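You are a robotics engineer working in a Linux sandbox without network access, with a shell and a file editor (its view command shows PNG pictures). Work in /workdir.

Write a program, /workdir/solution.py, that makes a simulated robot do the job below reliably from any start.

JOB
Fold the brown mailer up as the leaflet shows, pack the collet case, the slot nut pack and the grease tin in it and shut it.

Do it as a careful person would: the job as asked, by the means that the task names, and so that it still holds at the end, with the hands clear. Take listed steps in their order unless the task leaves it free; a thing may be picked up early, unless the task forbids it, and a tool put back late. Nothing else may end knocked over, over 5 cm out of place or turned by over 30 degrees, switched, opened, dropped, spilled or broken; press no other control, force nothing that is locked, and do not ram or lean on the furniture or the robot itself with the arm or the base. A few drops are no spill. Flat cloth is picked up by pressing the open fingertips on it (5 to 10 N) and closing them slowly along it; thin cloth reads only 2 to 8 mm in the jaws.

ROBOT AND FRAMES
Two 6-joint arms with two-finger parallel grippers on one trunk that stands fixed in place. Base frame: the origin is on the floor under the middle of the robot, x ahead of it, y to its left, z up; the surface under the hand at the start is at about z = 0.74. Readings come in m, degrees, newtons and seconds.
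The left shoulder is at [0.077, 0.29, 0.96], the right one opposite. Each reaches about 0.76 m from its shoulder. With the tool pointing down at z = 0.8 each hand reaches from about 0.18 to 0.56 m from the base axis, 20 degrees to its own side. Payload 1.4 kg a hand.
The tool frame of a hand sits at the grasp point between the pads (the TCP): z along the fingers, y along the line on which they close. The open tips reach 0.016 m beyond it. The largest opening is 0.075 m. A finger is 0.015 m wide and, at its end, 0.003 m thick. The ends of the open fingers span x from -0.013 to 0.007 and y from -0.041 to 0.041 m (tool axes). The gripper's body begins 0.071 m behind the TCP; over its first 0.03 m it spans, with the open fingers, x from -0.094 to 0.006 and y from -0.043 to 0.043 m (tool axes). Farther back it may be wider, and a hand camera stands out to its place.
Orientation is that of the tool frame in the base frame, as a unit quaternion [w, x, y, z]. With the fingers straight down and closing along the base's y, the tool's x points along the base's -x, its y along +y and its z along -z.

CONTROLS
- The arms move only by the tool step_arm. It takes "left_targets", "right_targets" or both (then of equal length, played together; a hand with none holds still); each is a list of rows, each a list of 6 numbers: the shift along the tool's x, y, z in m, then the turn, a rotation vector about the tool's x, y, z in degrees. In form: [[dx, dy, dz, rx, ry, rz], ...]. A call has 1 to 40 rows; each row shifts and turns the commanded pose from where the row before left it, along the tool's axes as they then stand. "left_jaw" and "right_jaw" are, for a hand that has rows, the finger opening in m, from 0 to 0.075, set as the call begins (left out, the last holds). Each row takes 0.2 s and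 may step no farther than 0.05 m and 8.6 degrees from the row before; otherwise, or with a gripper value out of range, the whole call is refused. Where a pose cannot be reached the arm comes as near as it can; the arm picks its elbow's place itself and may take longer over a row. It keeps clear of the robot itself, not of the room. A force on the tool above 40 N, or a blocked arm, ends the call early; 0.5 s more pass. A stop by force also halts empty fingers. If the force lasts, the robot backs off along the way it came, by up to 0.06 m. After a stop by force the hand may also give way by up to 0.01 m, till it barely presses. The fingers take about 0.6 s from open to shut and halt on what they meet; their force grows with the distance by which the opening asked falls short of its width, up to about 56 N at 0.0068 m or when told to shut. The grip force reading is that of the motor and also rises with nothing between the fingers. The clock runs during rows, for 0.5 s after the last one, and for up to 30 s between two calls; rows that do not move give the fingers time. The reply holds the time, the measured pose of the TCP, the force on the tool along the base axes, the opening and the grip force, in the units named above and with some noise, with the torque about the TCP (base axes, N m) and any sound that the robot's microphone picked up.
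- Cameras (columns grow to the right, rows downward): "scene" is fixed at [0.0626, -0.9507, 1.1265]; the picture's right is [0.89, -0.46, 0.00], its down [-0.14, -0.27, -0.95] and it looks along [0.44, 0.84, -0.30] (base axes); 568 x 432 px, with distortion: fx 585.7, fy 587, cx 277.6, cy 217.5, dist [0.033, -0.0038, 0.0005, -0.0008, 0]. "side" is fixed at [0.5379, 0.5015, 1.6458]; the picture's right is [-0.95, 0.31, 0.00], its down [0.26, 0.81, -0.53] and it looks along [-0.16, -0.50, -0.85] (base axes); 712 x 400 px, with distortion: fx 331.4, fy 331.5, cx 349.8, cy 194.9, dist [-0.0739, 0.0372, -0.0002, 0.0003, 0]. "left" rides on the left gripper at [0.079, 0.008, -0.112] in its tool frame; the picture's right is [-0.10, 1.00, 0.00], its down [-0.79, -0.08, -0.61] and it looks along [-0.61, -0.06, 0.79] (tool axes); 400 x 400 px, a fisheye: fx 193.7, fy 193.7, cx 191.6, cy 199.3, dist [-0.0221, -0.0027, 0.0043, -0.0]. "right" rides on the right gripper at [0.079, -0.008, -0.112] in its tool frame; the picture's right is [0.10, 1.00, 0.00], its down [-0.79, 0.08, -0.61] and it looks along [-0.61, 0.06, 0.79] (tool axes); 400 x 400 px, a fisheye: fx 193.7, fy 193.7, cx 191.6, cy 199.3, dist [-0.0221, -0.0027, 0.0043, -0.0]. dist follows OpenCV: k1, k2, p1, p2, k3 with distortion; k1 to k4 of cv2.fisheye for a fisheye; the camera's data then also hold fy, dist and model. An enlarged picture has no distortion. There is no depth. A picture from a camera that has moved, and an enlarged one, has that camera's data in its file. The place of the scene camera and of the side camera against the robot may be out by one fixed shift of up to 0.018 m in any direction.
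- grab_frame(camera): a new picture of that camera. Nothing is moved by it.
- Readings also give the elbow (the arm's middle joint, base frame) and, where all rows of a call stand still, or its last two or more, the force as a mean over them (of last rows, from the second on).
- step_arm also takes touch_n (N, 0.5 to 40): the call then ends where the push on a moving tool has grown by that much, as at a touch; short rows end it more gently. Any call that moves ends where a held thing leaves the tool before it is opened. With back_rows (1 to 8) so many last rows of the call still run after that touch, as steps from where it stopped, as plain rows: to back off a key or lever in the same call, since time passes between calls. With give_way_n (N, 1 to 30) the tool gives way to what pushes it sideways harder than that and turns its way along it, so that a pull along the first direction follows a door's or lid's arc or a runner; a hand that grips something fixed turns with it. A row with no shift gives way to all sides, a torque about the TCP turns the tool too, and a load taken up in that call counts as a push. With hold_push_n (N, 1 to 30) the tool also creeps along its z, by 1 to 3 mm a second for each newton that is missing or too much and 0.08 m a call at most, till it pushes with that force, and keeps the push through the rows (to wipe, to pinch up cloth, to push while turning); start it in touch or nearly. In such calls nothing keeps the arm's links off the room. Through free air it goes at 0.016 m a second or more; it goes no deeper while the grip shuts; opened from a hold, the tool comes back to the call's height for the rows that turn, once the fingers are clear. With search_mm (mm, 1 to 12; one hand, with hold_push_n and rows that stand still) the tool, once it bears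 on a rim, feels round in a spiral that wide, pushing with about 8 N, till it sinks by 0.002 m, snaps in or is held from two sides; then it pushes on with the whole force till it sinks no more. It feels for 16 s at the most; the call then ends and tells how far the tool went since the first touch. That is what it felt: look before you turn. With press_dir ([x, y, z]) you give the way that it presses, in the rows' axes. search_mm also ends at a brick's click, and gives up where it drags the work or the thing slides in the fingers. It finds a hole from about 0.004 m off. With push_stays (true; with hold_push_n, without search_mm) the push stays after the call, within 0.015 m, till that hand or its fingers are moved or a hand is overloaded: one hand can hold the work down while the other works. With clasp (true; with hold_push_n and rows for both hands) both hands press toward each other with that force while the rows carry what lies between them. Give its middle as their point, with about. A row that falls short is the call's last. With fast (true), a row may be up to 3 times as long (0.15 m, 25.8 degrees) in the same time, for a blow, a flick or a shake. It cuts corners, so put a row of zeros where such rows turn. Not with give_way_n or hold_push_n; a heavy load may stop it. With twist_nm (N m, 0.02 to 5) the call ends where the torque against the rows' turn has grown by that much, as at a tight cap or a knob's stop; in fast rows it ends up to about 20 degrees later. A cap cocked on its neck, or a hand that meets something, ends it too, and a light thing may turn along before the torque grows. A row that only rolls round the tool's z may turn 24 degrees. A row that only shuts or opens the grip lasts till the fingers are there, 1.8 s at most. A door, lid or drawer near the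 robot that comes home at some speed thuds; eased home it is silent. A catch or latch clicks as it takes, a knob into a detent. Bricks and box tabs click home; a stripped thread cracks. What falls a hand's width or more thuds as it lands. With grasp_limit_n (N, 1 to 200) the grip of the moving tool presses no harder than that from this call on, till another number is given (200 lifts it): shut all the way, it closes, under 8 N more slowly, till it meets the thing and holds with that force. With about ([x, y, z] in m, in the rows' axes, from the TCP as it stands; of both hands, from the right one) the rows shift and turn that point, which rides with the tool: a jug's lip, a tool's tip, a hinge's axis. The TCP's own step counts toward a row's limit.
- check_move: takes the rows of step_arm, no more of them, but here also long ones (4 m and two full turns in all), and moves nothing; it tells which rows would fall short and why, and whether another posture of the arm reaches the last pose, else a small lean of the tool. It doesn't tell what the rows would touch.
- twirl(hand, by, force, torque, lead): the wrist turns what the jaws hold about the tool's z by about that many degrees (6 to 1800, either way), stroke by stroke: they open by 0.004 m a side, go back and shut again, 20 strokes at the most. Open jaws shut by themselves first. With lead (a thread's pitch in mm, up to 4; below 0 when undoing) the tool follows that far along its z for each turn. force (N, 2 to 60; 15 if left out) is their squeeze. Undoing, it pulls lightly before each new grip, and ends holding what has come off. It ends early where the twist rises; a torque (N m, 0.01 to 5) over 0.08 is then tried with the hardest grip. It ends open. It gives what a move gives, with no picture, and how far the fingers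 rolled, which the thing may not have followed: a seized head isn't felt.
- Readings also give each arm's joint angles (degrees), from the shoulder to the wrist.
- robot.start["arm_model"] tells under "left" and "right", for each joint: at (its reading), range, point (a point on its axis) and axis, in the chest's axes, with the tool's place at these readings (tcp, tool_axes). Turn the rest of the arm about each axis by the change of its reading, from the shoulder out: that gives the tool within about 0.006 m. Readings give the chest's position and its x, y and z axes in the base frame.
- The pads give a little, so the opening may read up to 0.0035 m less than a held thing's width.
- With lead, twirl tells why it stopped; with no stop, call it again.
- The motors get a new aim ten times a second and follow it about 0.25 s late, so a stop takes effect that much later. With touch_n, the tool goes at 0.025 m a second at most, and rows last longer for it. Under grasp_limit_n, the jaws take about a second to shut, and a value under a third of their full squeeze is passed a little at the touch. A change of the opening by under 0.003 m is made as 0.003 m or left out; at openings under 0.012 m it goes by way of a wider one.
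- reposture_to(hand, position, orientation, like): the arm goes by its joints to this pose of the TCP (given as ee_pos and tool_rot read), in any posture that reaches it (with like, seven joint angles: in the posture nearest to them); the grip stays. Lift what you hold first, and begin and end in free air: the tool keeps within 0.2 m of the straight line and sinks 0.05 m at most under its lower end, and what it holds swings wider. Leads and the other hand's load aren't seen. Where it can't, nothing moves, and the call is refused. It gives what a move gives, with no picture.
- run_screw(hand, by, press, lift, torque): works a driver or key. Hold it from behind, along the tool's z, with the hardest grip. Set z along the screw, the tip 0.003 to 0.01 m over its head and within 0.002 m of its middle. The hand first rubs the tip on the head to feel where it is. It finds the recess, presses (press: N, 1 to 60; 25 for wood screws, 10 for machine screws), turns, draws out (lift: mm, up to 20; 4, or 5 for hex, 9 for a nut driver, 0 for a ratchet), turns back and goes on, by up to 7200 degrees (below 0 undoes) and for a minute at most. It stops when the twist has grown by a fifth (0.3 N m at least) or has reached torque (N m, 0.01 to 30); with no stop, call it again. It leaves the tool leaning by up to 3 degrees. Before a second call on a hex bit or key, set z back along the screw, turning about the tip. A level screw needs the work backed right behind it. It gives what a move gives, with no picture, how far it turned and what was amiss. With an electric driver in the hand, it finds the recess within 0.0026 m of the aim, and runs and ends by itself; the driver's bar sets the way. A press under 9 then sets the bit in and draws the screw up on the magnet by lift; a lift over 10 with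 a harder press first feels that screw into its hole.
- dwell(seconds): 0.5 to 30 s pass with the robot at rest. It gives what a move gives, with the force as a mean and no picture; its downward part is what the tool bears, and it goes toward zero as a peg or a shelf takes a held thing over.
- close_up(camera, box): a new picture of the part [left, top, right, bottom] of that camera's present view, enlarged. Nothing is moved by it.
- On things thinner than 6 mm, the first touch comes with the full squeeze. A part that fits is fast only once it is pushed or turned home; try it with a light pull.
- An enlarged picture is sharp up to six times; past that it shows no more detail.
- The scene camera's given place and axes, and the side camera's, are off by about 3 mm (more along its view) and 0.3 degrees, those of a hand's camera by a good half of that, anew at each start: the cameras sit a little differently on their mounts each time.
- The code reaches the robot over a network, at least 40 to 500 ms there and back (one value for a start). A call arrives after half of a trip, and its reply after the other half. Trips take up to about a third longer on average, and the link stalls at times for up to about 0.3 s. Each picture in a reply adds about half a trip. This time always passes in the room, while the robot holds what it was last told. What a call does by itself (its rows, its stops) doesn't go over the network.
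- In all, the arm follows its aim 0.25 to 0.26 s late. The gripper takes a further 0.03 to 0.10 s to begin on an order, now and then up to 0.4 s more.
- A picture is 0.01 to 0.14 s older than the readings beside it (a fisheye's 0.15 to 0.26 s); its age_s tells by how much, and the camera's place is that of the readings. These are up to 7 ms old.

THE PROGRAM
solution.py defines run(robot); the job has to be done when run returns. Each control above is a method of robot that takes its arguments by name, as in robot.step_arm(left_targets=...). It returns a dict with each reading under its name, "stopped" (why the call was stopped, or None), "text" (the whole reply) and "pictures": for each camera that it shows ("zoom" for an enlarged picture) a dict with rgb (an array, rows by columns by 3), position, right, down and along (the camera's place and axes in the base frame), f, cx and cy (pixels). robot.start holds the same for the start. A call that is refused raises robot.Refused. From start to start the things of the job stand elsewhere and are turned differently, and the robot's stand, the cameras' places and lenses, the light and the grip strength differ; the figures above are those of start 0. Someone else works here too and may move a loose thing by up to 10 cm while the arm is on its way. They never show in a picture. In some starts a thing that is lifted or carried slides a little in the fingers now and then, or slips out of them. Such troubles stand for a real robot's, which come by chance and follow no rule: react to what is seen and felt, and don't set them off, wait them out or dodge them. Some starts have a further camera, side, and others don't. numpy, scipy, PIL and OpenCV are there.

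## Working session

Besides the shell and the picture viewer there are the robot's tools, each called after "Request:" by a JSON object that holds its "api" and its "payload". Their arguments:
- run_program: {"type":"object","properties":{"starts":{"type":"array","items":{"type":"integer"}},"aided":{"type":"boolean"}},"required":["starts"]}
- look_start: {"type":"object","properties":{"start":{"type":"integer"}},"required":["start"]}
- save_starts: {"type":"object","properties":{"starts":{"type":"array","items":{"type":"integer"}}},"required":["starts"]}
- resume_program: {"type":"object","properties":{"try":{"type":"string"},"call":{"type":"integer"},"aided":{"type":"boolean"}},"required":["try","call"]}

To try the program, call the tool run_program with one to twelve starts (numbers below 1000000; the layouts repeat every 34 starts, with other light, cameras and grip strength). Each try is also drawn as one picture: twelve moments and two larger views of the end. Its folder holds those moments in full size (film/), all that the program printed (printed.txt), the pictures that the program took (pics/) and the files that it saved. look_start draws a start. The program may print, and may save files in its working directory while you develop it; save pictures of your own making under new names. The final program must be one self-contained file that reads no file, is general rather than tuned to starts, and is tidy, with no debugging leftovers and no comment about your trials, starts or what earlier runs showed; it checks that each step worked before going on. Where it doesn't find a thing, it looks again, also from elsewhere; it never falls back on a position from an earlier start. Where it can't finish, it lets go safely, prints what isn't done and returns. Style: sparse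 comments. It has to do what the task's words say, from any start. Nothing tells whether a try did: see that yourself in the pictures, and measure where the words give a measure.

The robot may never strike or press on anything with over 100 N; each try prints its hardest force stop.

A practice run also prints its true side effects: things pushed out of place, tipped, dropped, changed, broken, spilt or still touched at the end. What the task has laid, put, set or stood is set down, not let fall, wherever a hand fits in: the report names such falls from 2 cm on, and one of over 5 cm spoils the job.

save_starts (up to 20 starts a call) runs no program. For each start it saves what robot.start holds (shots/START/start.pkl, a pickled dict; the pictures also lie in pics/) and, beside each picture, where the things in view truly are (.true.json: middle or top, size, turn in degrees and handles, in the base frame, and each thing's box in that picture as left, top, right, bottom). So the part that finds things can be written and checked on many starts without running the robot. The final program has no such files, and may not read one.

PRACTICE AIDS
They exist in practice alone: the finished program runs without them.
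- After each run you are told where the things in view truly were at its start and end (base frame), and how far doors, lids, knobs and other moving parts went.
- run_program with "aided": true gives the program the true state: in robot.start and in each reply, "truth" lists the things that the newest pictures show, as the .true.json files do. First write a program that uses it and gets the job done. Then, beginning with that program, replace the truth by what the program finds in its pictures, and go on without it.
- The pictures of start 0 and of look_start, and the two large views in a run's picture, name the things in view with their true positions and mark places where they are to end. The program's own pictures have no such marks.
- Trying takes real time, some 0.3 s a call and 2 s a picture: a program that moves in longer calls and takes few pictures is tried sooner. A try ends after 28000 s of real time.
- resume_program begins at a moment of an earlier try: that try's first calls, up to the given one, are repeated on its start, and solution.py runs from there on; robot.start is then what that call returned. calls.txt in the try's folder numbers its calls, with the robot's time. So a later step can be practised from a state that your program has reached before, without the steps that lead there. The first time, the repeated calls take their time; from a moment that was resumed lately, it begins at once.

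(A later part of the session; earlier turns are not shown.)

Request:
{"api": "run_program", "payload": {"starts": [375,376,378,379,380,381,382,387,396,399,402,405], "aided": true}}

```text
start 375: the program ran to its end; ended at 1173 s after 834 calls; force stops 0; side effects: none; picture: runs/160_start375/film.png
truly, at the start (base frame, m): brown mailer middle [0.347, -0.02, 0.741], turned -66.0 degrees; collet case middle [0.295, -0.468, 0.75], turned 141.0 degrees; brown mailer inside top [0.351, -0.019, 0.743], turned -66.0 degrees; slot nut pack middle [0.256, -0.348, 0.751], turned 100.0 degrees; grease tin middle [0.246, 0.261, 0.749], turned -39.0 degrees; brown mailer front wall middle [0.274, -0.053, 0.741], turned to 0.0 degrees (shut 90.0, open 0.0); brown mailer left front ear middle [0.229, 0.051, 0.741], turned to -0.0 degrees (shut 90.0, open 0.0); brown mailer left outer wall middle [0.298, 0.089, 0.741], turned to -0.0 degrees (shut 90.0, open 0.0); brown mailer left wall top middle [0.286, 0.117, 0.741], turned to 0.0 degrees (shut 90.0, open 0.0); brown mailer left inner wall middle [0.274, 0.143, 0.741], turned to 0.0 degrees (shut 90.0, open 0.0); brown mailer back wall middle [0.421, 0.012, 0.741], turned to -0.0 degrees (shut 90.0, open 0.0); brown mailer left back ear middle [0.373, 0.115, 0.741], turned to 0.0 degrees (shut 90.0, open 0.0); brown mailer right front ear middle [0.321, -0.156, 0.741], turned to -0.0 degrees (shut 90.0, open 0.0); brown mailer right outer wall middle [0.396, -0.13, 0.741], turned to -0.0 degrees (shut 90.0, open 0.0); brown mailer right wall top middle [0.408, -0.157, 0.741], turned to 0.0 degrees (shut 90.0, open 0.0); brown mailer right back ear middle [0.465, -0.092, 0.741], turned to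 0.0 degrees (shut 90.0, open 0.0)
truly, at the end (base frame, m): brown mailer middle [0.405, 0.032, 0.741], turned -90.0 degrees; collet case middle [0.402, -0.018, 0.753], turned 179.0 degrees; brown mailer inside top [0.409, 0.031, 0.743], turned -90.0 degrees; slot nut pack middle [0.399, 0.074, 0.754], turned 180.0 degrees; grease tin middle [0.394, 0.031, 0.752], turned 59.0 degrees; brown mailer left wall top middle [0.406, 0.122, 0.794], turned to 93.4 degrees (shut 90.0, open 0.0); leaflet middle [0.465, -0.536, 0.873], turned -90.0 degrees; brown mailer left front ear middle [0.375, 0.122, 0.767], turned to 89.5 degrees (shut 90.0, open 0.0); brown mailer left outer wall middle [0.406, 0.125, 0.768], turned to 89.5 degrees (shut 90.0, open 0.0); brown mailer left lid wing middle [0.406, 0.114, 0.773], turned to 88.7 degrees (shut 90.0, open 0.0); brown mailer left inner wall middle [0.406, 0.118, 0.768], turned to 85.8 degrees (shut 90.0, open 0.0); brown mailer left back ear middle [0.436, 0.121, 0.766], turned to 89.5 degrees (shut 90.0, open 0.0); brown mailer right wall top middle [0.404, -0.059, 0.794], turned to 93.5 degrees (shut 90.0, open 0.0); brown mailer right front ear middle [0.373, -0.058, 0.767], turned to 89.5 degrees (shut 90.0, open 0.0); brown mailer right outer wall middle [0.404, -0.062, 0.768], turned to 89.5 degrees (shut 90.0, open 0.0); brown mailer right inner wall middle [0.404, -0.055, 0.768], turned to 85.7 degrees (shut 90.0, open 0.0)
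truly, parts that move: brown mailer front wall turns from 90 (shut) to 0 (open) degrees: 0 at the start, 0 to 139.9 on the way, 89.1 at the end; brown mailer left front ear turns from 90 (shut) to 0 (open) degrees: -0 at the start, -5.3 to 147.3 on the way, 89.5 at the end; brown mailer left outer wall turns from 90 (shut) to 0 (open) degrees: -0 at the start, -1 to 90.7 on the way, 89.5 at the end; brown mailer left wall top turns from 90 (shut) to 0 (open) degrees: 0 at the start, -0.4 to 98.6 on the way, 93.4 at the end; brown mailer left inner wall turns from 90 (shut) to 0 (open) degrees: 0 at the start, -0.4 to 108 on the way, 85.8 at the end; brown mailer back wall turns from 90 (shut) to 0 (open) degrees: -0 at the start, -0.1 to 91.5 on the way, 91.4 at the end; brown mailer left back ear turns from 90 (shut) to 0 (open) degrees: 0 at the start, -4.4 to 131.4 on the way, 89.5 at the end; brown mailer right front ear turns from 90 (shut) to 0 (open) degrees: -0 at the start, -10.7 to 143.3 on the way, 89.5 at the end
[822] off | 405,32 y-90.5 t0 
[826] seen [397.1  34.8 -90.1] err [-7.9  2.8  0.4] lid=91/84 topL=93/78 innerL=86/100 topR=94/77 innerR=86/100
== saved z at call 826 t=1163

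start 376: the program ran to its end; ended at 1273 s after 1025 calls; force stops 0; side effects: none; picture: runs/160_start376/film.png
truly, at the start (base frame, m): brown mailer middle [0.283, -0.072, 0.741], turned -112.0 degrees; collet case middle [0.224, -0.449, 0.75], turned -112.0 degrees; brown mailer inside top [0.287, -0.074, 0.743], turned -112.0 degrees; slot nut pack middle [0.312, -0.319, 0.751], turned -54.0 degrees; grease tin middle [0.291, 0.329, 0.749], turned 121.0 degrees; brown mailer left front ear middle [0.252, 0.063, 0.741], turned to -0.0 degrees (shut 90.0, open 0.0); brown mailer left outer wall middle [0.328, 0.039, 0.741], turned to -0.0 degrees (shut 90.0, open 0.0); brown mailer left wall top middle [0.339, 0.067, 0.741], turned to 0.0 degrees (shut 90.0, open 0.0); brown mailer left inner wall middle [0.35, 0.094, 0.741], turned to 0.0 degrees (shut 90.0, open 0.0); brown mailer front wall middle [0.209, -0.042, 0.741], turned to 0.0 degrees (shut 90.0, open 0.0); brown mailer right lid wing middle [0.395, -0.226, 0.741], turned to 0.0 degrees (shut 90.0, open 0.0); brown mailer left back ear middle [0.399, 0.004, 0.741], turned to 0.0 degrees (shut 90.0, open 0.0); leaflet middle [0.5, -0.502, 0.873], turned -87.0 degrees; brown mailer right back ear middle [0.315, -0.207, 0.741], turned to 0.0 degrees (shut 90.0, open 0.0); brown mailer back wall middle [0.358, -0.102, 0.741], turned to -0.0 degrees (shut 90.0, open 0.0); brown mailer right inner wall middle [0.217, -0.238, 0.741], turned to 0.0 degrees (shut 90.0, open 0.0)
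truly, at the end (base frame, m): brown mailer middle [0.408, 0.04, 0.741], turned -89.0 degrees; collet case middle [0.408, -0.011, 0.753], turned -178.0 degrees; brown mailer inside top [0.412, 0.04, 0.743], turned -89.0 degrees; slot nut pack middle [0.403, 0.097, 0.754], turned -9.0 degrees; brown mailer left wall top middle [0.407, 0.13, 0.794], turned to 93.4 degrees (shut 90.0, open 0.0); leaflet middle [0.5, -0.502, 0.873], turned -87.0 degrees; brown mailer left front ear middle [0.376, 0.13, 0.767], turned to 89.5 degrees (shut 90.0, open 0.0); brown mailer left outer wall middle [0.407, 0.134, 0.768], turned to 89.5 degrees (shut 90.0, open 0.0); brown mailer left lid wing middle [0.407, 0.123, 0.773], turned to 88.7 degrees (shut 90.0, open 0.0); brown mailer left inner wall middle [0.407, 0.127, 0.768], turned to 85.8 degrees (shut 90.0, open 0.0); brown mailer left back ear middle [0.436, 0.131, 0.766], turned to 89.5 degrees (shut 90.0, open 0.0); brown mailer right wall top middle [0.409, -0.05, 0.794], turned to 93.3 degrees (shut 90.0, open 0.0); brown mailer right front ear middle [0.378, -0.05, 0.767], turned to 89.5 degrees (shut 90.0, open 0.0); brown mailer right outer wall middle [0.409, -0.053, 0.768], turned to 89.5 degrees (shut 90.0, open 0.0); brown mailer right inner wall middle [0.409, -0.046, 0.768], turned to 86.0 degrees (shut 90.0, open 0.0); brown mailer right lid wing middle [0.409, -0.042, 0.773], turned to 88.7 degrees (shut 90.0, open 0.0)
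truly, parts that move: brown mailer left front ear turns from 90 (shut) to 0 (open) degrees: -0 at the start, -4.2 to 146.9 on the way, 89.5 at the end; brown mailer left outer wall turns from 90 (shut) to 0 (open) degrees: -0 at the start, -5 to 90.5 on the way, 89.5 at the end; brown mailer left wall top turns from 90 (shut) to 0 (open) degrees: 0 at the start, -0.4 to 98.7 on the way, 93.4 at the end; brown mailer left inner wall turns from 90 (shut) to 0 (open) degrees: 0 at the start, -0.3 to 110.2 on the way, 85.8 at the end; brown mailer front wall turns from 90 (shut) to 0 (open) degrees: 0 at the start, 0 to 139.4 on the way, 89 at the end; brown mailer right lid wing turns from 90 (shut) to 0 (open) degrees: 0 at the start, 0 to 90.2 on the way, 88.7 at the end; brown mailer left back ear turns from 90 (shut) to 0 (open) degrees: 0 at the start, -4.2 to 132.1 on the way, 89.5 at the end; brown mailer right back ear turns from 90 (shut) to 0 (open) degrees: 0 at the start, -1.2 to 131.7 on the way, 89.5 at the end
[1013] off | 408,40 y-89.4 t0 
[1017] seen [397.2  35.1 -90.1] err [-10.8  -4.9  -0.7] lid=91/85 topL=93/79 innerL=86/100 topR=93/79 innerR=86/100
== saved z at call 1017 t=1265

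start 378: the program ran to its end; ended at 1353 s after 1087 calls; force stops 0; side effects: none; picture: runs/160_start378/film.png
truly, at the start (base frame, m): brown mailer middle [0.405, 0.03, 0.741], turned 28.0 degrees; collet case middle [0.373, -0.226, 0.75], turned 2.0 degrees; brown mailer inside top [0.403, 0.033, 0.743], turned 28.0 degrees; slot nut pack middle [0.225, -0.219, 0.751], turned 157.0 degrees; grease tin middle [0.267, 0.38, 0.749], turned -174.0 degrees; brown mailer back wall middle [0.367, 0.101, 0.741], turned to -0.0 degrees (shut 90.0, open 0.0); brown mailer lid middle [0.33, 0.17, 0.741], turned to -0.0 degrees (shut 90.0, open 0.0); brown mailer left front ear middle [0.342, -0.093, 0.741], turned to -0.0 degrees (shut 90.0, open 0.0); brown mailer left lid wing middle [0.24, 0.124, 0.741], turned to 0.0 degrees (shut 90.0, open 0.0); brown mailer left back ear middle [0.267, 0.046, 0.741], turned to 0.0 degrees (shut 90.0, open 0.0); brown mailer left wall top middle [0.272, -0.041, 0.741], turned to 0.0 degrees (shut 90.0, open 0.0); brown mailer left inner wall middle [0.246, -0.054, 0.741], turned to 0.0 degrees (shut 90.0, open 0.0); brown mailer left outer wall middle [0.299, -0.027, 0.741], turned to -0.0 degrees (shut 90.0, open 0.0); brown mailer tuck flap middle [0.294, 0.237, 0.741], turned to -0.0 degrees (shut 90.0, open 0.0); brown mailer right lid wing middle [0.419, 0.219, 0.741], turned to 0.0 degrees (shut 90.0, open 0.0); brown mailer right back ear middle [0.468, 0.153, 0.741], turned to 0.0 degrees (shut 90.0, open 0.0)
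truly, at the end (base frame, m): brown mailer middle [0.446, 0.033, 0.741], turned -106.0 degrees; collet case middle [0.425, -0.016, 0.753], turned -19.0 degrees; brown mailer inside top [0.45, 0.032, 0.743], turned -106.0 degrees; slot nut pack middle [0.454, 0.078, 0.754], turned 164.0 degrees; grease tin middle [0.428, 0.038, 0.752], turned 71.0 degrees; brown mailer left lid wing middle [0.47, 0.112, 0.815], turned to 87.4 degrees (shut 90.0, open 0.0); brown mailer left wall top middle [0.471, 0.119, 0.794], turned to 93.4 degrees (shut 90.0, open 0.0); brown mailer right lid wing middle [0.423, -0.047, 0.815], turned to 87.4 degrees (shut 90.0, open 0.0); brown mailer right wall top middle [0.42, -0.054, 0.794], turned to 93.5 degrees (shut 90.0, open 0.0); brown mailer left front ear middle [0.442, 0.128, 0.766], turned to 89.5 degrees (shut 90.0, open 0.0); brown mailer left outer wall middle [0.472, 0.123, 0.768], turned to 89.5 degrees (shut 90.0, open 0.0); brown mailer left inner wall middle [0.47, 0.116, 0.768], turned to 85.9 degrees (shut 90.0, open 0.0); brown mailer tuck flap middle [0.4, 0.046, 0.857], turned to 54.5 degrees (shut 90.0, open 0.0); brown mailer left back ear middle [0.5, 0.111, 0.767], turned to 89.5 degrees (shut 90.0, open 0.0); brown mailer right back ear middle [0.45, -0.062, 0.767], turned to 89.5 degrees (shut 90.0, open 0.0); brown mailer right outer wall middle [0.419, -0.057, 0.768], turned to 89.5 degrees (shut 90.0, open 0.0)
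truly, parts that move: brown mailer back wall turns from 90 (shut) to 0 (open) degrees: -0 at the start, -0.1 to 91.5 on the way, 90.2 at the end; brown mailer lid turns from 90 (shut) to 0 (open) degrees: -0 at the start, -1.4 to 87.1 on the way, 49 at the end; brown mailer left front ear turns from 90 (shut) to 0 (open) degrees: -0 at the start, -3.8 to 148.1 on the way, 89.5 at the end; brown mailer left lid wing turns from 90 (shut) to 0 (open) degrees: 0 at the start, -6.2 to 91.4 on the way, 87.4 at the end; brown mailer left back ear turns from 90 (shut) to 0 (open) degrees: 0 at the start, -4 to 133.2 on the way, 89.5 at the end; brown mailer left wall top turns from 90 (shut) to 0 (open) degrees: 0 at the start, -0.2 to 98.7 on the way, 93.4 at the end; brown mailer left inner wall turns from 90 (shut) to 0 (open) degrees: 0 at the start, -0.2 to 102.7 on the way, 85.9 at the end; brown mailer left outer wall turns from 90 (shut) to 0 (open) degrees: -0 at the start, -3.1 to 90.7 on the way, 89.5 at the end
[1087] seen [ 434.2   38.1 -105.6] err [-11.8   5.1   0.9] beL=90/85 topL=93/79 innerL=86/100 topR=94/79
FAILED Trouble('shutting the lid failed') [('shut', 2032), ('attempt', 1019)]
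[1087]  | 446,33 y-106.4 t0 lid=49 tuck=54

start 379: the program ran to its end; ended at 1097 s after 823 calls; force stops 0; side effects: none; picture: runs/160_start379/film.png
truly, at the start (base frame, m): brown mailer middle [0.312, 0.102, 0.741], turned -85.0 degrees; collet case middle [0.511, -0.063, 0.75], turned 64.0 degrees; brown mailer inside top [0.316, 0.103, 0.743], turned -85.0 degrees; slot nut pack middle [0.349, -0.186, 0.751], turned -162.0 degrees; grease tin middle [0.267, 0.401, 0.749], turned 10.0 degrees; brown mailer right inner wall middle [0.327, -0.076, 0.741], turned to 0.0 degrees (shut 90.0, open 0.0); brown mailer left outer wall middle [0.302, 0.222, 0.741], turned to -0.0 degrees (shut 90.0, open 0.0); brown mailer left wall top middle [0.299, 0.251, 0.741], turned to 0.0 degrees (shut 90.0, open 0.0); brown mailer right wall top middle [0.325, -0.047, 0.741], turned to 0.0 degrees (shut 90.0, open 0.0); brown mailer left inner wall middle [0.297, 0.281, 0.741], turned to 0.0 degrees (shut 90.0, open 0.0); brown mailer right outer wall middle [0.322, -0.017, 0.741], turned to -0.0 degrees (shut 90.0, open 0.0); brown mailer left back ear middle [0.381, 0.222, 0.741], turned to 0.0 degrees (shut 90.0, open 0.0); brown mailer left front ear middle [0.223, 0.208, 0.741], turned to -0.0 degrees (shut 90.0, open 0.0); brown mailer right back ear middle [0.4, -0.004, 0.741], turned to 0.0 degrees (shut 90.0, open 0.0); brown mailer right front ear middle [0.243, -0.018, 0.741], turned to -0.0 degrees (shut 90.0, open 0.0); brown mailer left lid wing middle [0.463, 0.217, 0.741], turned to 0.0 degrees (shut 90.0, open 0.0)
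truly, at the end (base frame, m): brown mailer middle [0.397, 0.032, 0.741], turned -93.0 degrees; collet case middle [0.392, -0.023, 0.753], turned -3.0 degrees; slot nut pack middle [0.396, 0.08, 0.754], turned 174.0 degrees; grease tin middle [0.381, 0.026, 0.752], turned -94.0 degrees; leaflet middle [0.552, -0.366, 0.873], turned -93.0 degrees; brown mailer left wall top middle [0.402, 0.122, 0.794], turned to 93.5 degrees (shut 90.0, open 0.0); brown mailer left front ear middle [0.371, 0.123, 0.767], turned to 89.5 degrees (shut 90.0, open 0.0); brown mailer left outer wall middle [0.402, 0.125, 0.768], turned to 89.5 degrees (shut 90.0, open 0.0); brown mailer left lid wing middle [0.402, 0.114, 0.773], turned to 88.7 degrees (shut 90.0, open 0.0); brown mailer left inner wall middle [0.402, 0.118, 0.768], turned to 85.8 degrees (shut 90.0, open 0.0); brown mailer left back ear middle [0.432, 0.12, 0.766], turned to 89.5 degrees (shut 90.0, open 0.0); brown mailer right wall top middle [0.392, -0.058, 0.794], turned to 93.4 degrees (shut 90.0, open 0.0); brown mailer right front ear middle [0.362, -0.057, 0.767], turned to 89.5 degrees (shut 90.0, open 0.0); brown mailer right outer wall middle [0.392, -0.062, 0.768], turned to 89.5 degrees (shut 90.0, open 0.0); brown mailer right inner wall middle [0.393, -0.055, 0.768], turned to 85.9 degrees (shut 90.0, open 0.0); brown mailer right lid wing middle [0.393, -0.051, 0.773], turned to 88.7 degrees (shut 90.0, open 0.0)
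truly, parts that move: brown mailer right inner wall turns from 90 (shut) to 0 (open) degrees: 0 at the start, -0.4 to 109.1 on the way, 85.9 at the end; brown mailer left outer wall turns from 90 (shut) to 0 (open) degrees: -0 at the start, -1.9 to 90.6 on the way, 89.5 at the end; brown mailer left wall top turns from 90 (shut) to 0 (open) degrees: 0 at the start, -0.6 to 98.6 on the way, 93.5 at the end; brown mailer right wall top turns from 90 (shut) to 0 (open) degrees: 0 at the start, -0.5 to 95 on the way, 93.4 at the end; brown mailer left inner wall turns from 90 (shut) to 0 (open) degrees: 0 at the start, -0.5 to 100.5 on the way, 85.8 at the end; brown mailer right outer wall turns from 90 (shut) to 0 (open) degrees: -0 at the start, -0.3 to 90.5 on the way, 89.5 at the end; brown mailer left back ear turns from 90 (shut) to 0 (open) degrees: 0 at the start, -4.1 to 133.2 on the way, 89.5 at the end; brown mailer left front ear turns from 90 (shut) to 0 (open) degrees: -0 at the start, -5.8 to 141.3 on the way, 89.5 at the end
[811] off | 397,32 y-93.1 t0 
[815] seen [393.3  35.7 -92.5] err [-3.7  3.7  0.5] lid=91/83 topL=94/80 innerL=86/99 topR=93/79 innerR=86/100
== saved z at call 815 t=1088

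start 380: the program ran to its end; ended at 1219 s after 796 calls; force stops 1, the hardest at 40 N; side effects: none; picture: runs/160_start380/film.png
truly, at the start (base frame, m): brown mailer middle [0.261, -0.083, 0.741], turned -70.0 degrees; collet case middle [0.414, -0.29, 0.75], turned -52.0 degrees; brown mailer inside top [0.265, -0.081, 0.743], turned -70.0 degrees; slot nut pack middle [0.319, -0.429, 0.751], turned -125.0 degrees; grease tin middle [0.32, 0.252, 0.749], turned -158.0 degrees; brown mailer left back ear middle [0.296, 0.051, 0.741], turned to 0.0 degrees (shut 90.0, open 0.0); brown mailer left outer wall middle [0.22, 0.03, 0.741], turned to -0.0 degrees (shut 90.0, open 0.0); brown mailer back wall middle [0.337, -0.055, 0.741], turned to -0.0 degrees (shut 90.0, open 0.0); brown mailer left wall top middle [0.209, 0.058, 0.741], turned to 0.0 degrees (shut 90.0, open 0.0); brown mailer left inner wall middle [0.199, 0.086, 0.741], turned to 0.0 degrees (shut 90.0, open 0.0); brown mailer left lid wing middle [0.377, 0.067, 0.741], turned to 0.0 degrees (shut 90.0, open 0.0); brown mailer right inner wall middle [0.322, -0.251, 0.741], turned to 0.0 degrees (shut 90.0, open 0.0); brown mailer left front ear middle [0.147, -0.003, 0.741], turned to -0.0 degrees (shut 90.0, open 0.0); brown mailer lid middle [0.411, -0.028, 0.741], turned to -0.0 degrees (shut 90.0, open 0.0); brown mailer right wall top middle [0.312, -0.224, 0.741], turned to 0.0 degrees (shut 90.0, open 0.0); brown mailer front wall middle [0.185, -0.11, 0.741], turned to 0.0 degrees (shut 90.0, open 0.0)
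truly, at the end (base frame, m): brown mailer middle [0.402, 0.025, 0.741], turned -92.0 degrees; collet case middle [0.4, -0.028, 0.753], turned -3.0 degrees; slot nut pack middle [0.398, 0.084, 0.754], turned 173.0 degrees; grease tin middle [0.392, 0.029, 0.752], turned -108.0 degrees; brown mailer left wall top middle [0.405, 0.115, 0.794], turned to 93.3 degrees (shut 90.0, open 0.0); brown mailer left outer wall middle [0.405, 0.118, 0.768], turned to 89.5 degrees (shut 90.0, open 0.0); brown mailer left lid wing middle [0.405, 0.107, 0.773], turned to 88.7 degrees (shut 90.0, open 0.0); brown mailer left inner wall middle [0.405, 0.111, 0.768], turned to 85.9 degrees (shut 90.0, open 0.0); brown mailer left back ear middle [0.435, 0.114, 0.766], turned to 89.5 degrees (shut 90.0, open 0.0); brown mailer right wall top middle [0.399, -0.065, 0.794], turned to 94.1 degrees (shut 90.0, open 0.0); door lever middle [0.556, 0.561, 1.021], turned to -0.0 degrees (shut 0.0, open 40.0); brown mailer right front ear middle [0.369, -0.064, 0.767], turned to 89.5 degrees (shut 90.0, open 0.0); brown mailer right outer wall middle [0.399, -0.069, 0.768], turned to 89.5 degrees (shut 90.0, open 0.0); leaflet middle [0.526, -0.573, 0.873], turned -87.0 degrees; brown mailer lid middle [0.402, 0.025, 0.792], turned to 91.1 degrees (shut 90.0, open 0.0); brown mailer right inner wall middle [0.4, -0.062, 0.768], turned to 85.2 degrees (shut 90.0, open 0.0)
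truly, parts that move: brown mailer left back ear turns from 90 (shut) to 0 (open) degrees: 0 at the start, -4 to 133.6 on the way, 89.5 at the end; brown mailer left outer wall turns from 90 (shut) to 0 (open) degrees: -0 at the start, -1.7 to 90.5 on the way, 89.5 at the end; brown mailer back wall turns from 90 (shut) to 0 (open) degrees: -0 at the start, -0 to 91.5 on the way, 91.4 at the end; brown mailer left wall top turns from 90 (shut) to 0 (open) degrees: 0 at the start, 0 to 95 on the way, 93.3 at the end; brown mailer left inner wall turns from 90 (shut) to 0 (open) degrees: 0 at the start, 0 to 106.7 on the way, 85.9 at the end; brown mailer left lid wing turns from 90 (shut) to 0 (open) degrees: 0 at the start, -6.8 to 91.8 on the way, 88.7 at the end; brown mailer right inner wall turns from 90 (shut) to 0 (open) degrees: 0 at the start, 0 to 108.8 on the way, 85.2 at the end; brown mailer left front ear turns from 90 (shut) to 0 (open) degrees: -0 at the start, -5.6 to 146.3 on the way, 89.5 at the end
[784] off | 402,25 y-91.8 t0 
[788] seen [396.5  35.8 -90.1] err [-5.5 10.8  1.8] lid=91/83 topL=93/78 innerL=86/100 topR=94/81 innerR=85/99
== saved z at call 788 t=1208

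start 381: the program ran to its end; ended at 1112 s after 923 calls; force stops 0; side effects: none; picture: runs/160_start381/film.png
truly, at the start (base frame, m): brown mailer middle [0.259, 0.145, 0.741], turned -93.0 degrees; collet case middle [0.298, -0.142, 0.75], turned 0.0 degrees; brown mailer inside top [0.263, 0.145, 0.743], turned -93.0 degrees; slot nut pack middle [0.473, -0.068, 0.751], turned -118.0 degrees; grease tin middle [0.419, 0.348, 0.749], turned -87.0 degrees; brown mailer right inner wall middle [0.25, -0.034, 0.741], turned to 0.0 degrees (shut 90.0, open 0.0); brown mailer right wall top middle [0.251, -0.004, 0.741], turned to 0.0 degrees (shut 90.0, open 0.0); brown mailer left back ear middle [0.344, 0.254, 0.741], turned to 0.0 degrees (shut 90.0, open 0.0); brown mailer right outer wall middle [0.253, 0.025, 0.741], turned to -0.0 degrees (shut 90.0, open 0.0); brown mailer left outer wall middle [0.265, 0.265, 0.741], turned to -0.0 degrees (shut 90.0, open 0.0); brown mailer right back ear middle [0.332, 0.028, 0.741], turned to 0.0 degrees (shut 90.0, open 0.0); brown mailer left wall top middle [0.267, 0.295, 0.741], turned to 0.0 degrees (shut 90.0, open 0.0); brown mailer back wall middle [0.34, 0.141, 0.741], turned to -0.0 degrees (shut 90.0, open 0.0); brown mailer left lid wing middle [0.425, 0.238, 0.741], turned to 0.0 degrees (shut 90.0, open 0.0); brown mailer left inner wall middle [0.268, 0.324, 0.741], turned to 0.0 degrees (shut 90.0, open 0.0); brown mailer right front ear middle [0.174, 0.036, 0.741], turned to -0.0 degrees (shut 90.0, open 0.0)
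truly, at the end (base frame, m): brown mailer middle [0.415, 0.023, 0.741], turned -94.0 degrees; collet case middle [0.407, -0.027, 0.753], turned -5.0 degrees; slot nut pack middle [0.419, 0.08, 0.754], turned 166.0 degrees; grease tin middle [0.4, 0.03, 0.752], turned -91.0 degrees; brown mailer left wall top middle [0.421, 0.113, 0.794], turned to 93.6 degrees (shut 90.0, open 0.0); leaflet middle [0.546, -0.435, 0.873], turned -90.0 degrees; brown mailer left front ear middle [0.39, 0.115, 0.767], turned to 89.5 degrees (shut 90.0, open 0.0); brown mailer left outer wall middle [0.421, 0.117, 0.768], turned to 89.5 degrees (shut 90.0, open 0.0); brown mailer left lid wing middle [0.421, 0.106, 0.773], turned to 88.7 degrees (shut 90.0, open 0.0); brown mailer left inner wall middle [0.421, 0.11, 0.768], turned to 85.6 degrees (shut 90.0, open 0.0); brown mailer left back ear middle [0.451, 0.111, 0.766], turned to 89.5 degrees (shut 90.0, open 0.0); brown mailer right wall top middle [0.41, -0.067, 0.794], turned to 93.3 degrees (shut 90.0, open 0.0); brown mailer right outer wall middle [0.41, -0.07, 0.768], turned to 89.5 degrees (shut 90.0, open 0.0); brown mailer right inner wall middle [0.41, -0.063, 0.768], turned to 86.0 degrees (shut 90.0, open 0.0); brown mailer front wall middle [0.361, 0.027, 0.768], turned to 89.1 degrees (shut 90.0, open 0.0); brown mailer lid middle [0.416, 0.023, 0.792], turned to 91.2 degrees (shut 90.0, open 0.0)
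truly, parts that move: brown mailer right inner wall turns from 90 (shut) to 0 (open) degrees: 0 at the start, -0.1 to 111.8 on the way, 86 at the end; brown mailer right wall top turns from 90 (shut) to 0 (open) degrees: 0 at the start, -0.1 to 95 on the way, 93.3 at the end; brown mailer left back ear turns from 90 (shut) to 0 (open) degrees: 0 at the start, -4.3 to 138.6 on the way, 89.5 at the end; brown mailer right outer wall turns from 90 (shut) to 0 (open) degrees: -0 at the start, -0.2 to 90.5 on the way, 89.5 at the end; brown mailer left outer wall turns from 90 (shut) to 0 (open) degrees: -0 at the start, -3.2 to 90.6 on the way, 89.5 at the end; brown mailer right back ear turns from 90 (shut) to 0 (open) degrees: 0 at the start, -1.2 to 133.7 on the way, 89.5 at the end; brown mailer left wall top turns from 90 (shut) to 0 (open) degrees: 0 at the start, -0.3 to 98.6 on the way, 93.6 at the end; brown mailer back wall turns from 90 (shut) to 0 (open) degrees: -0 at the start, -0 to 91.5 on the way, 91.3 at the end
[911] off | 415,23 y-93.7 t0 
[915] seen [405.5  35.8 -91.8] err [-9.5 12.8  1.7] lid=91/84 topL=94/80 innerL=86/100 topR=93/79 innerR=86/100
== saved z at call 915 t=1104

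start 382: the program ran to its end; ended at 1256 s after 1006 calls; force stops 1, the hardest at 40 N; side effects: none; picture: runs/160_start382/film.png
truly, at the start (base frame, m): brown mailer middle [0.318, 0.165, 0.741], turned 171.0 degrees; collet case middle [0.482, 0.022, 0.75], turned -100.0 degrees; brown mailer inside top [0.318, 0.161, 0.743], turned 171.0 degrees; slot nut pack middle [0.362, -0.258, 0.751], turned 118.0 degrees; grease tin middle [0.405, 0.39, 0.749], turned -63.0 degrees; brown mailer tuck flap middle [0.282, -0.067, 0.741], turned to -0.0 degrees (shut 90.0, open 0.0); brown mailer lid middle [0.294, 0.007, 0.741], turned to -0.0 degrees (shut 90.0, open 0.0); brown mailer right lid wing middle [0.194, 0.022, 0.741], turned to 0.0 degrees (shut 90.0, open 0.0); brown mailer left lid wing middle [0.394, -0.009, 0.741], turned to 0.0 degrees (shut 90.0, open 0.0); brown mailer front wall middle [0.33, 0.244, 0.741], turned to 0.0 degrees (shut 90.0, open 0.0); brown mailer back wall middle [0.306, 0.085, 0.741], turned to -0.0 degrees (shut 90.0, open 0.0); brown mailer right front ear middle [0.218, 0.261, 0.741], turned to -0.0 degrees (shut 90.0, open 0.0); brown mailer right back ear middle [0.194, 0.104, 0.741], turned to 0.0 degrees (shut 90.0, open 0.0); brown mailer right outer wall middle [0.2, 0.183, 0.741], turned to -0.0 degrees (shut 90.0, open 0.0); brown mailer left front ear middle [0.442, 0.226, 0.741], turned to -0.0 degrees (shut 90.0, open 0.0); brown mailer left back ear middle [0.418, 0.069, 0.741], turned to 0.0 degrees (shut 90.0, open 0.0)
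truly, at the end (base frame, m): brown mailer middle [0.391, 0.063, 0.741], turned -89.0 degrees; collet case middle [0.384, 0.011, 0.753], turned 1.0 degrees; slot nut pack middle [0.382, 0.109, 0.754], turned -180.0 degrees; grease tin middle [0.381, 0.06, 0.752], turned -59.0 degrees; leaflet middle [0.51, -0.392, 0.873], turned -91.0 degrees; brown mailer left wall top middle [0.389, 0.153, 0.794], turned to 93.4 degrees (shut 90.0, open 0.0); brown mailer left outer wall middle [0.389, 0.156, 0.768], turned to 89.5 degrees (shut 90.0, open 0.0); brown mailer left lid wing middle [0.389, 0.145, 0.773], turned to 88.7 degrees (shut 90.0, open 0.0); brown mailer left inner wall middle [0.389, 0.149, 0.768], turned to 85.9 degrees (shut 90.0, open 0.0); brown mailer left back ear middle [0.419, 0.153, 0.766], turned to 89.5 degrees (shut 90.0, open 0.0); brown mailer lid middle [0.391, 0.063, 0.792], turned to 91.2 degrees (shut 90.0, open 0.0); brown mailer front wall middle [0.336, 0.062, 0.768], turned to 89.1 degrees (shut 90.0, open 0.0); brown mailer tuck flap middle [0.339, 0.062, 0.767], turned to 88.3 degrees (shut 90.0, open 0.0); brown mailer right wall top middle [0.392, -0.028, 0.794], turned to 93.2 degrees (shut 90.0, open 0.0); brown mailer back wall middle [0.444, 0.064, 0.768], turned to 91.4 degrees (shut 90.0, open 0.0); brown mailer right outer wall middle [0.393, -0.031, 0.768], turned to 89.5 degrees (shut 90.0, open 0.0)
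truly, parts that move: brown mailer tuck flap turns from 90 (shut) to 0 (open) degrees: -0 at the start, -0 to 130.4 on the way, 88.3 at the end; brown mailer lid turns from 90 (shut) to 0 (open) degrees: -0 at the start, -0.5 to 91.2 on the way, 91.2 at the end; brown mailer right lid wing turns from 90 (shut) to 0 (open) degrees: 0 at the start, 0 to 91.3 on the way, 88.7 at the end; brown mailer left lid wing turns from 90 (shut) to 0 (open) degrees: 0 at the start, -6.6 to 89.5 on the way, 88.7 at the end; brown mailer front wall turns from 90 (shut) to 0 (open) degrees: 0 at the start, 0 to 139.1 on the way, 89.1 at the end; brown mailer back wall turns from 90 (shut) to 0 (open) degrees: -0 at the start, -0 to 91.5 on the way, 91.4 at the end; brown mailer right front ear turns from 90 (shut) to 0 (open) degrees: -0 at the start, -9.1 to 141.9 on the way, 89.5 at the end; brown mailer right back ear turns from 90 (shut) to 0 (open) degrees: 0 at the start, -0.8 to 132.6 on the way, 89.5 at the end
[992] off | 391,63 y-88.8 t0 
[998] seen [394.8  61.5 -89.4] err [ 3.8 -1.5 -0.6] lid=91/83 topL=93/79 innerL=86/100 topR=93/77 innerR=86/100
== saved z at call 998 t=1248

start 387: the program ran to its end; ended at 1000 s after 855 calls; force stops 0; side effects: none; picture: runs/160_start387/film.png
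truly, at the start (base frame, m): brown mailer middle [0.42, 0.181, 0.741], turned -179.0 degrees; collet case middle [0.329, -0.203, 0.75], turned 24.0 degrees; brown mailer inside top [0.42, 0.177, 0.743], turned -179.0 degrees; slot nut pack middle [0.561, -0.13, 0.751], turned 49.0 degrees; grease tin middle [0.274, 0.359, 0.749], turned -20.0 degrees; brown mailer right lid wing middle [0.321, 0.019, 0.741], turned to 0.0 degrees (shut 90.0, open 0.0); brown mailer right outer wall middle [0.3, 0.179, 0.741], turned to -0.0 degrees (shut 90.0, open 0.0); brown mailer right wall top middle [0.27, 0.179, 0.741], turned to 0.0 degrees (shut 90.0, open 0.0); brown mailer right inner wall middle [0.241, 0.179, 0.741], turned to 0.0 degrees (shut 90.0, open 0.0); brown mailer right back ear middle [0.308, 0.1, 0.741], turned to 0.0 degrees (shut 90.0, open 0.0); brown mailer right front ear middle [0.306, 0.259, 0.741], turned to -0.0 degrees (shut 90.0, open 0.0); brown mailer tuck flap middle [0.424, -0.054, 0.741], turned to -0.0 degrees (shut 90.0, open 0.0); brown mailer lid middle [0.423, 0.022, 0.741], turned to -0.0 degrees (shut 90.0, open 0.0); brown mailer back wall middle [0.421, 0.1, 0.741], turned to -0.0 degrees (shut 90.0, open 0.0); brown mailer front wall middle [0.419, 0.261, 0.741], turned to 0.0 degrees (shut 90.0, open 0.0); brown mailer left lid wing middle [0.524, 0.022, 0.741], turned to 0.0 degrees (shut 90.0, open 0.0)
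truly, at the end (base frame, m): brown mailer middle [0.399, 0.015, 0.741], turned -91.0 degrees; collet case middle [0.398, -0.037, 0.753], turned -3.0 degrees; brown mailer inside top [0.403, 0.015, 0.743], turned -91.0 degrees; slot nut pack middle [0.392, 0.064, 0.754], turned -8.0 degrees; grease tin middle [0.391, 0.015, 0.752], turned -101.0 degrees; brown mailer left wall top middle [0.402, 0.105, 0.794], turned to 93.2 degrees (shut 90.0, open 0.0); brown mailer left front ear middle [0.371, 0.106, 0.767], turned to 89.5 degrees (shut 90.0, open 0.0); brown mailer left outer wall middle [0.402, 0.109, 0.768], turned to 89.5 degrees (shut 90.0, open 0.0); brown mailer left lid wing middle [0.402, 0.098, 0.773], turned to 88.7 degrees (shut 90.0, open 0.0); brown mailer left inner wall middle [0.402, 0.102, 0.768], turned to 86.1 degrees (shut 90.0, open 0.0); brown mailer left back ear middle [0.432, 0.105, 0.766], turned to 89.5 degrees (shut 90.0, open 0.0); brown mailer right wall top middle [0.397, -0.075, 0.794], turned to 93.6 degrees (shut 90.0, open 0.0); leaflet middle [0.593, -0.408, 0.873], turned -89.0 degrees; brown mailer right front ear middle [0.366, -0.074, 0.767], turned to 89.5 degrees (shut 90.0, open 0.0); brown mailer right outer wall middle [0.397, -0.078, 0.768], turned to 89.5 degrees (shut 90.0, open 0.0); brown mailer right inner wall middle [0.397, -0.071, 0.768], turned to 85.6 degrees (shut 90.0, open 0.0)
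truly, parts that move: brown mailer right lid wing turns from 90 (shut) to 0 (open) degrees: 0 at the start, -0.4 to 90.9 on the way, 88.7 at the end; brown mailer right outer wall turns from 90 (shut) to 0 (open) degrees: -0 at the start, -0 to 90.5 on the way, 89.5 at the end; brown mailer right wall top turns from 90 (shut) to 0 (open) degrees: 0 at the start, -0.4 to 95 on the way, 93.6 at the end; brown mailer right inner wall turns from 90 (shut) to 0 (open) degrees: 0 at the start, -0.3 to 109.4 on the way, 85.6 at the end; brown mailer right back ear turns from 90 (shut) to 0 (open) degrees: 0 at the start, -0.9 to 135.9 on the way, 89.5 at the end; brown mailer right front ear turns from 90 (shut) to 0 (open) degrees: -0 at the start, -9.8 to 143.1 on the way, 89.5 at the end; brown mailer tuck flap turns from 90 (shut) to 0 (open) degrees: -0 at the start, -0 to 127.1 on the way, 88.3 at the end; brown mailer lid turns from 90 (shut) to 0 (open) degrees: -0 at the start, -0.6 to 91.3 on the way, 91.3 at the end
[843] off | 399,15 y-91.5 t0 
[847] seen [397.9  27.8 -89.1] err [-1.1 12.8  2.4] lid=91/83 outerL=90/86 topL=93/77 innerL=86/100 topR=94/80 innerR=86/99
== saved z at call 847 t=993

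start 396: the program ran to its end; ended at 1042 s after 966 calls; force stops 0; side effects: none; picture: runs/160_start396/film.png
truly, at the start (base frame, m): brown mailer middle [0.352, 0.064, 0.741], turned -93.0 degrees; collet case middle [0.297, -0.332, 0.75], turned 36.0 degrees; brown mailer inside top [0.356, 0.064, 0.743], turned -93.0 degrees; slot nut pack middle [0.28, -0.158, 0.751], turned -6.0 degrees; grease tin middle [0.47, 0.343, 0.749], turned 100.0 degrees; brown mailer right inner wall middle [0.344, -0.115, 0.741], turned to 0.0 degrees (shut 90.0, open 0.0); brown mailer front wall middle [0.272, 0.068, 0.741], turned to 0.0 degrees (shut 90.0, open 0.0); brown mailer left front ear middle [0.278, 0.181, 0.741], turned to -0.0 degrees (shut 90.0, open 0.0); brown mailer left outer wall middle [0.357, 0.184, 0.741], turned to -0.0 degrees (shut 90.0, open 0.0); brown mailer right wall top middle [0.345, -0.085, 0.741], turned to 0.0 degrees (shut 90.0, open 0.0); brown mailer left wall top middle [0.359, 0.214, 0.741], turned to 0.0 degrees (shut 90.0, open 0.0); brown mailer right outer wall middle [0.347, -0.056, 0.741], turned to -0.0 degrees (shut 90.0, open 0.0); leaflet middle [0.52, -0.313, 0.873], turned -111.0 degrees; brown mailer back wall middle [0.432, 0.061, 0.741], turned to -0.0 degrees (shut 90.0, open 0.0); brown mailer left back ear middle [0.436, 0.174, 0.741], turned to 0.0 degrees (shut 90.0, open 0.0); brown mailer left inner wall middle [0.36, 0.243, 0.741], turned to 0.0 degrees (shut 90.0, open 0.0)
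truly, at the end (base frame, m): brown mailer middle [0.403, 0.029, 0.741], turned -93.0 degrees; collet case middle [0.395, -0.023, 0.753], turned -4.0 degrees; brown mailer inside top [0.407, 0.029, 0.743], turned -93.0 degrees; slot nut pack middle [0.404, 0.082, 0.754], turned -8.0 degrees; grease tin middle [0.393, 0.032, 0.752], turned 96.0 degrees; leaflet middle [0.52, -0.313, 0.873], turned -111.0 degrees; brown mailer left wall top middle [0.408, 0.119, 0.794], turned to 93.4 degrees (shut 90.0, open 0.0); brown mailer left front ear middle [0.377, 0.121, 0.767], turned to 89.5 degrees (shut 90.0, open 0.0); brown mailer left outer wall middle [0.408, 0.122, 0.768], turned to 89.5 degrees (shut 90.0, open 0.0); brown mailer left lid wing middle [0.407, 0.111, 0.773], turned to 88.7 degrees (shut 90.0, open 0.0); brown mailer left inner wall middle [0.407, 0.115, 0.768], turned to 85.9 degrees (shut 90.0, open 0.0); brown mailer left back ear middle [0.437, 0.117, 0.766], turned to 89.5 degrees (shut 90.0, open 0.0); brown mailer right wall top middle [0.398, -0.061, 0.794], turned to 93.1 degrees (shut 90.0, open 0.0); brown mailer right front ear middle [0.367, -0.059, 0.767], turned to 89.5 degrees (shut 90.0, open 0.0); brown mailer right outer wall middle [0.398, -0.064, 0.768], turned to 89.5 degrees (shut 90.0, open 0.0); brown mailer right inner wall middle [0.398, -0.057, 0.768], turned to 86.1 degrees (shut 90.0, open 0.0)
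truly, parts that move: brown mailer right inner wall turns from 90 (shut) to 0 (open) degrees: 0 at the start, -0.2 to 116.9 on the way, 86.1 at the end; brown mailer front wall turns from 90 (shut) to 0 (open) degrees: 0 at the start, 0 to 139.3 on the way, 89.1 at the end; brown mailer left front ear turns from 90 (shut) to 0 (open) degrees: -0 at the start, -5.5 to 145.3 on the way, 89.5 at the end; brown mailer left outer wall turns from 90 (shut) to 0 (open) degrees: -0 at the start, -3.1 to 90.5 on the way, 89.5 at the end; brown mailer right wall top turns from 90 (shut) to 0 (open) degrees: 0 at the start, -0.2 to 94.9 on the way, 93.1 at the end; brown mailer left wall top turns from 90 (shut) to 0 (open) degrees: 0 at the start, -0.3 to 98.6 on the way, 93.4 at the end; brown mailer right outer wall turns from 90 (shut) to 0 (open) degrees: -0 at the start, -0.4 to 90.5 on the way, 89.5 at the end; brown mailer back wall turns from 90 (shut) to 0 (open) degrees: -0 at the start, -0 to 91.5 on the way, 91.4 at the end
[954] off | 403,29 y-93.1 t0 
[958] seen [399.7  35.6 -93. ] err [-3.3  6.6  0. ] lid=91/83 topL=93/79 innerL=86/100 topR=93/79 innerR=86/100
== saved z at call 958 t=1035

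start 399: the program ran to its end; ended at 1167 s after 994 calls; force stops 0; side effects: none; picture: runs/160_start399/film.png
truly, at the start (base frame, m): brown mailer middle [0.367, -0.035, 0.741], turned -25.0 degrees; collet case middle [0.222, -0.348, 0.75], turned -17.0 degrees; brown mailer inside top [0.369, -0.031, 0.743], turned -25.0 degrees; slot nut pack middle [0.253, -0.206, 0.751], turned -170.0 degrees; grease tin middle [0.238, 0.28, 0.749], turned -63.0 degrees; brown mailer left back ear middle [0.299, 0.085, 0.741], turned to 0.0 degrees (shut 90.0, open 0.0); brown mailer left wall top middle [0.232, 0.029, 0.741], turned to 0.0 degrees (shut 90.0, open 0.0); brown mailer left outer wall middle [0.259, 0.017, 0.741], turned to -0.0 degrees (shut 90.0, open 0.0); brown mailer left inner wall middle [0.206, 0.042, 0.741], turned to 0.0 degrees (shut 90.0, open 0.0); brown mailer right front ear middle [0.436, -0.155, 0.741], turned to -0.0 degrees (shut 90.0, open 0.0); leaflet middle [0.46, -0.486, 0.873], turned -103.0 degrees; brown mailer left lid wing middle [0.345, 0.154, 0.741], turned to 0.0 degrees (shut 90.0, open 0.0); brown mailer front wall middle [0.333, -0.107, 0.741], turned to 0.0 degrees (shut 90.0, open 0.0); brown mailer left front ear middle [0.231, -0.058, 0.741], turned to -0.0 degrees (shut 90.0, open 0.0); brown mailer back wall middle [0.402, 0.038, 0.741], turned to -0.0 degrees (shut 90.0, open 0.0); brown mailer lid middle [0.436, 0.109, 0.741], turned to -0.0 degrees (shut 90.0, open 0.0)
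truly, at the end (base frame, m): brown mailer middle [0.399, 0.032, 0.741], turned -91.0 degrees; collet case middle [0.39, -0.019, 0.753], turned -4.0 degrees; slot nut pack middle [0.393, 0.077, 0.754], turned 177.0 degrees; grease tin middle [0.393, 0.033, 0.752], turned 35.0 degrees; leaflet middle [0.46, -0.486, 0.873], turned -103.0 degrees; brown mailer left wall top middle [0.402, 0.122, 0.794], turned to 93.6 degrees (shut 90.0, open 0.0); brown mailer left front ear middle [0.371, 0.123, 0.767], turned to 89.5 degrees (shut 90.0, open 0.0); brown mailer left outer wall middle [0.402, 0.125, 0.768], turned to 89.5 degrees (shut 90.0, open 0.0); brown mailer left lid wing middle [0.401, 0.114, 0.773], turned to 88.7 degrees (shut 90.0, open 0.0); brown mailer left inner wall middle [0.401, 0.118, 0.768], turned to 85.6 degrees (shut 90.0, open 0.0); brown mailer left back ear middle [0.431, 0.121, 0.766], turned to 89.5 degrees (shut 90.0, open 0.0); brown mailer right wall top middle [0.397, -0.058, 0.794], turned to 93.1 degrees (shut 90.0, open 0.0); door lever middle [0.556, 0.561, 1.021], turned to -0.0 degrees (shut 0.0, open 40.0); brown mailer right front ear middle [0.366, -0.057, 0.767], turned to 89.5 degrees (shut 90.0, open 0.0); brown mailer right outer wall middle [0.397, -0.062, 0.768], turned to 89.5 degrees (shut 90.0, open 0.0); brown mailer right inner wall middle [0.397, -0.055, 0.768], turned to 86.1 degrees (shut 90.0, open 0.0)
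truly, parts that move: brown mailer left back ear turns from 90 (shut) to 0 (open) degrees: 0 at the start, -4.2 to 132.3 on the way, 89.5 at the end; brown mailer left wall top turns from 90 (shut) to 0 (open) degrees: 0 at the start, -0.5 to 99.4 on the way, 93.6 at the end; brown mailer left outer wall turns from 90 (shut) to 0 (open) degrees: -0 at the start, -2.6 to 90.6 on the way, 89.5 at the end; brown mailer left inner wall turns from 90 (shut) to 0 (open) degrees: 0 at the start, -0.3 to 99.8 on the way, 85.6 at the end; brown mailer right front ear turns from 90 (shut) to 0 (open) degrees: -0 at the start, -10.4 to 144.1 on the way, 89.5 at the end; brown mailer left lid wing turns from 90 (shut) to 0 (open) degrees: 0 at the start, -6.5 to 91.9 on the way, 88.7 at the end; brown mailer front wall turns from 90 (shut) to 0 (open) degrees: 0 at the start, 0 to 139.7 on the way, 89.1 at the end; brown mailer left front ear turns from 90 (shut) to 0 (open) degrees: -0 at the start, -6.1 to 144.5 on the way, 89.5 at the end
[982] off | 399,32 y-91.5 t0 
[986] seen [396.6  35.7 -91.1] err [-2.4  3.7  0.4] lid=91/83 topL=94/79 innerL=86/100 topR=93/75 innerR=86/101
== saved z at call 986 t=1160

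start 402: the program ran to its end; ended at 1112 s after 1035 calls; force stops 0; side effects: none; picture: runs/160_start402/film.png
truly, at the start (base frame, m): brown mailer middle [0.368, 0.209, 0.741], turned 56.0 degrees; collet case middle [0.41, -0.128, 0.75], turned 136.0 degrees; brown mailer inside top [0.364, 0.211, 0.743], turned 56.0 degrees; slot nut pack middle [0.299, -0.048, 0.751], turned 150.0 degrees; grease tin middle [0.238, 0.478, 0.749], turned 173.0 degrees; brown mailer back wall middle [0.301, 0.254, 0.741], turned to -0.0 degrees (shut 90.0, open 0.0); brown mailer lid middle [0.236, 0.299, 0.741], turned to -0.0 degrees (shut 90.0, open 0.0); brown mailer right back ear middle [0.367, 0.347, 0.741], turned to 0.0 degrees (shut 90.0, open 0.0); brown mailer left inner wall middle [0.266, 0.061, 0.741], turned to 0.0 degrees (shut 90.0, open 0.0); brown mailer right lid wing middle [0.293, 0.383, 0.741], turned to 0.0 degrees (shut 90.0, open 0.0); brown mailer left wall top middle [0.283, 0.085, 0.741], turned to 0.0 degrees (shut 90.0, open 0.0); brown mailer left front ear middle [0.369, 0.07, 0.741], turned to -0.0 degrees (shut 90.0, open 0.0); brown mailer left outer wall middle [0.3, 0.11, 0.741], turned to -0.0 degrees (shut 90.0, open 0.0); brown mailer right outer wall middle [0.436, 0.307, 0.741], turned to -0.0 degrees (shut 90.0, open 0.0); brown mailer tuck flap middle [0.174, 0.341, 0.741], turned to -0.0 degrees (shut 90.0, open 0.0); brown mailer right wall top middle [0.453, 0.332, 0.741], turned to 0.0 degrees (shut 90.0, open 0.0)
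truly, at the end (base frame, m): brown mailer middle [0.401, 0.035, 0.741], turned -89.0 degrees; collet case middle [0.4, -0.017, 0.753], turned -178.0 degrees; brown mailer inside top [0.405, 0.035, 0.743], turned -89.0 degrees; slot nut pack middle [0.398, 0.08, 0.754], turned -180.0 degrees; grease tin middle [0.386, 0.036, 0.752], turned 55.0 degrees; brown mailer left wall top middle [0.4, 0.125, 0.794], turned to 93.5 degrees (shut 90.0, open 0.0); leaflet middle [0.566, -0.358, 0.873], turned -89.0 degrees; brown mailer left outer wall middle [0.4, 0.129, 0.768], turned to 89.5 degrees (shut 90.0, open 0.0); brown mailer left lid wing middle [0.4, 0.117, 0.773], turned to 88.7 degrees (shut 90.0, open 0.0); brown mailer left inner wall middle [0.4, 0.121, 0.768], turned to 85.8 degrees (shut 90.0, open 0.0); brown mailer left back ear middle [0.43, 0.126, 0.766], turned to 89.5 degrees (shut 90.0, open 0.0); brown mailer right wall top middle [0.403, -0.055, 0.794], turned to 93.4 degrees (shut 90.0, open 0.0); brown mailer right outer wall middle [0.403, -0.059, 0.768], turned to 89.5 degrees (shut 90.0, open 0.0); brown mailer right inner wall middle [0.403, -0.051, 0.768], turned to 85.8 degrees (shut 90.0, open 0.0); brown mailer right lid wing middle [0.403, -0.047, 0.773], turned to 88.7 degrees (shut 90.0, open 0.0); brown mailer lid middle [0.402, 0.035, 0.792], turned to 91.1 degrees (shut 90.0, open 0.0)
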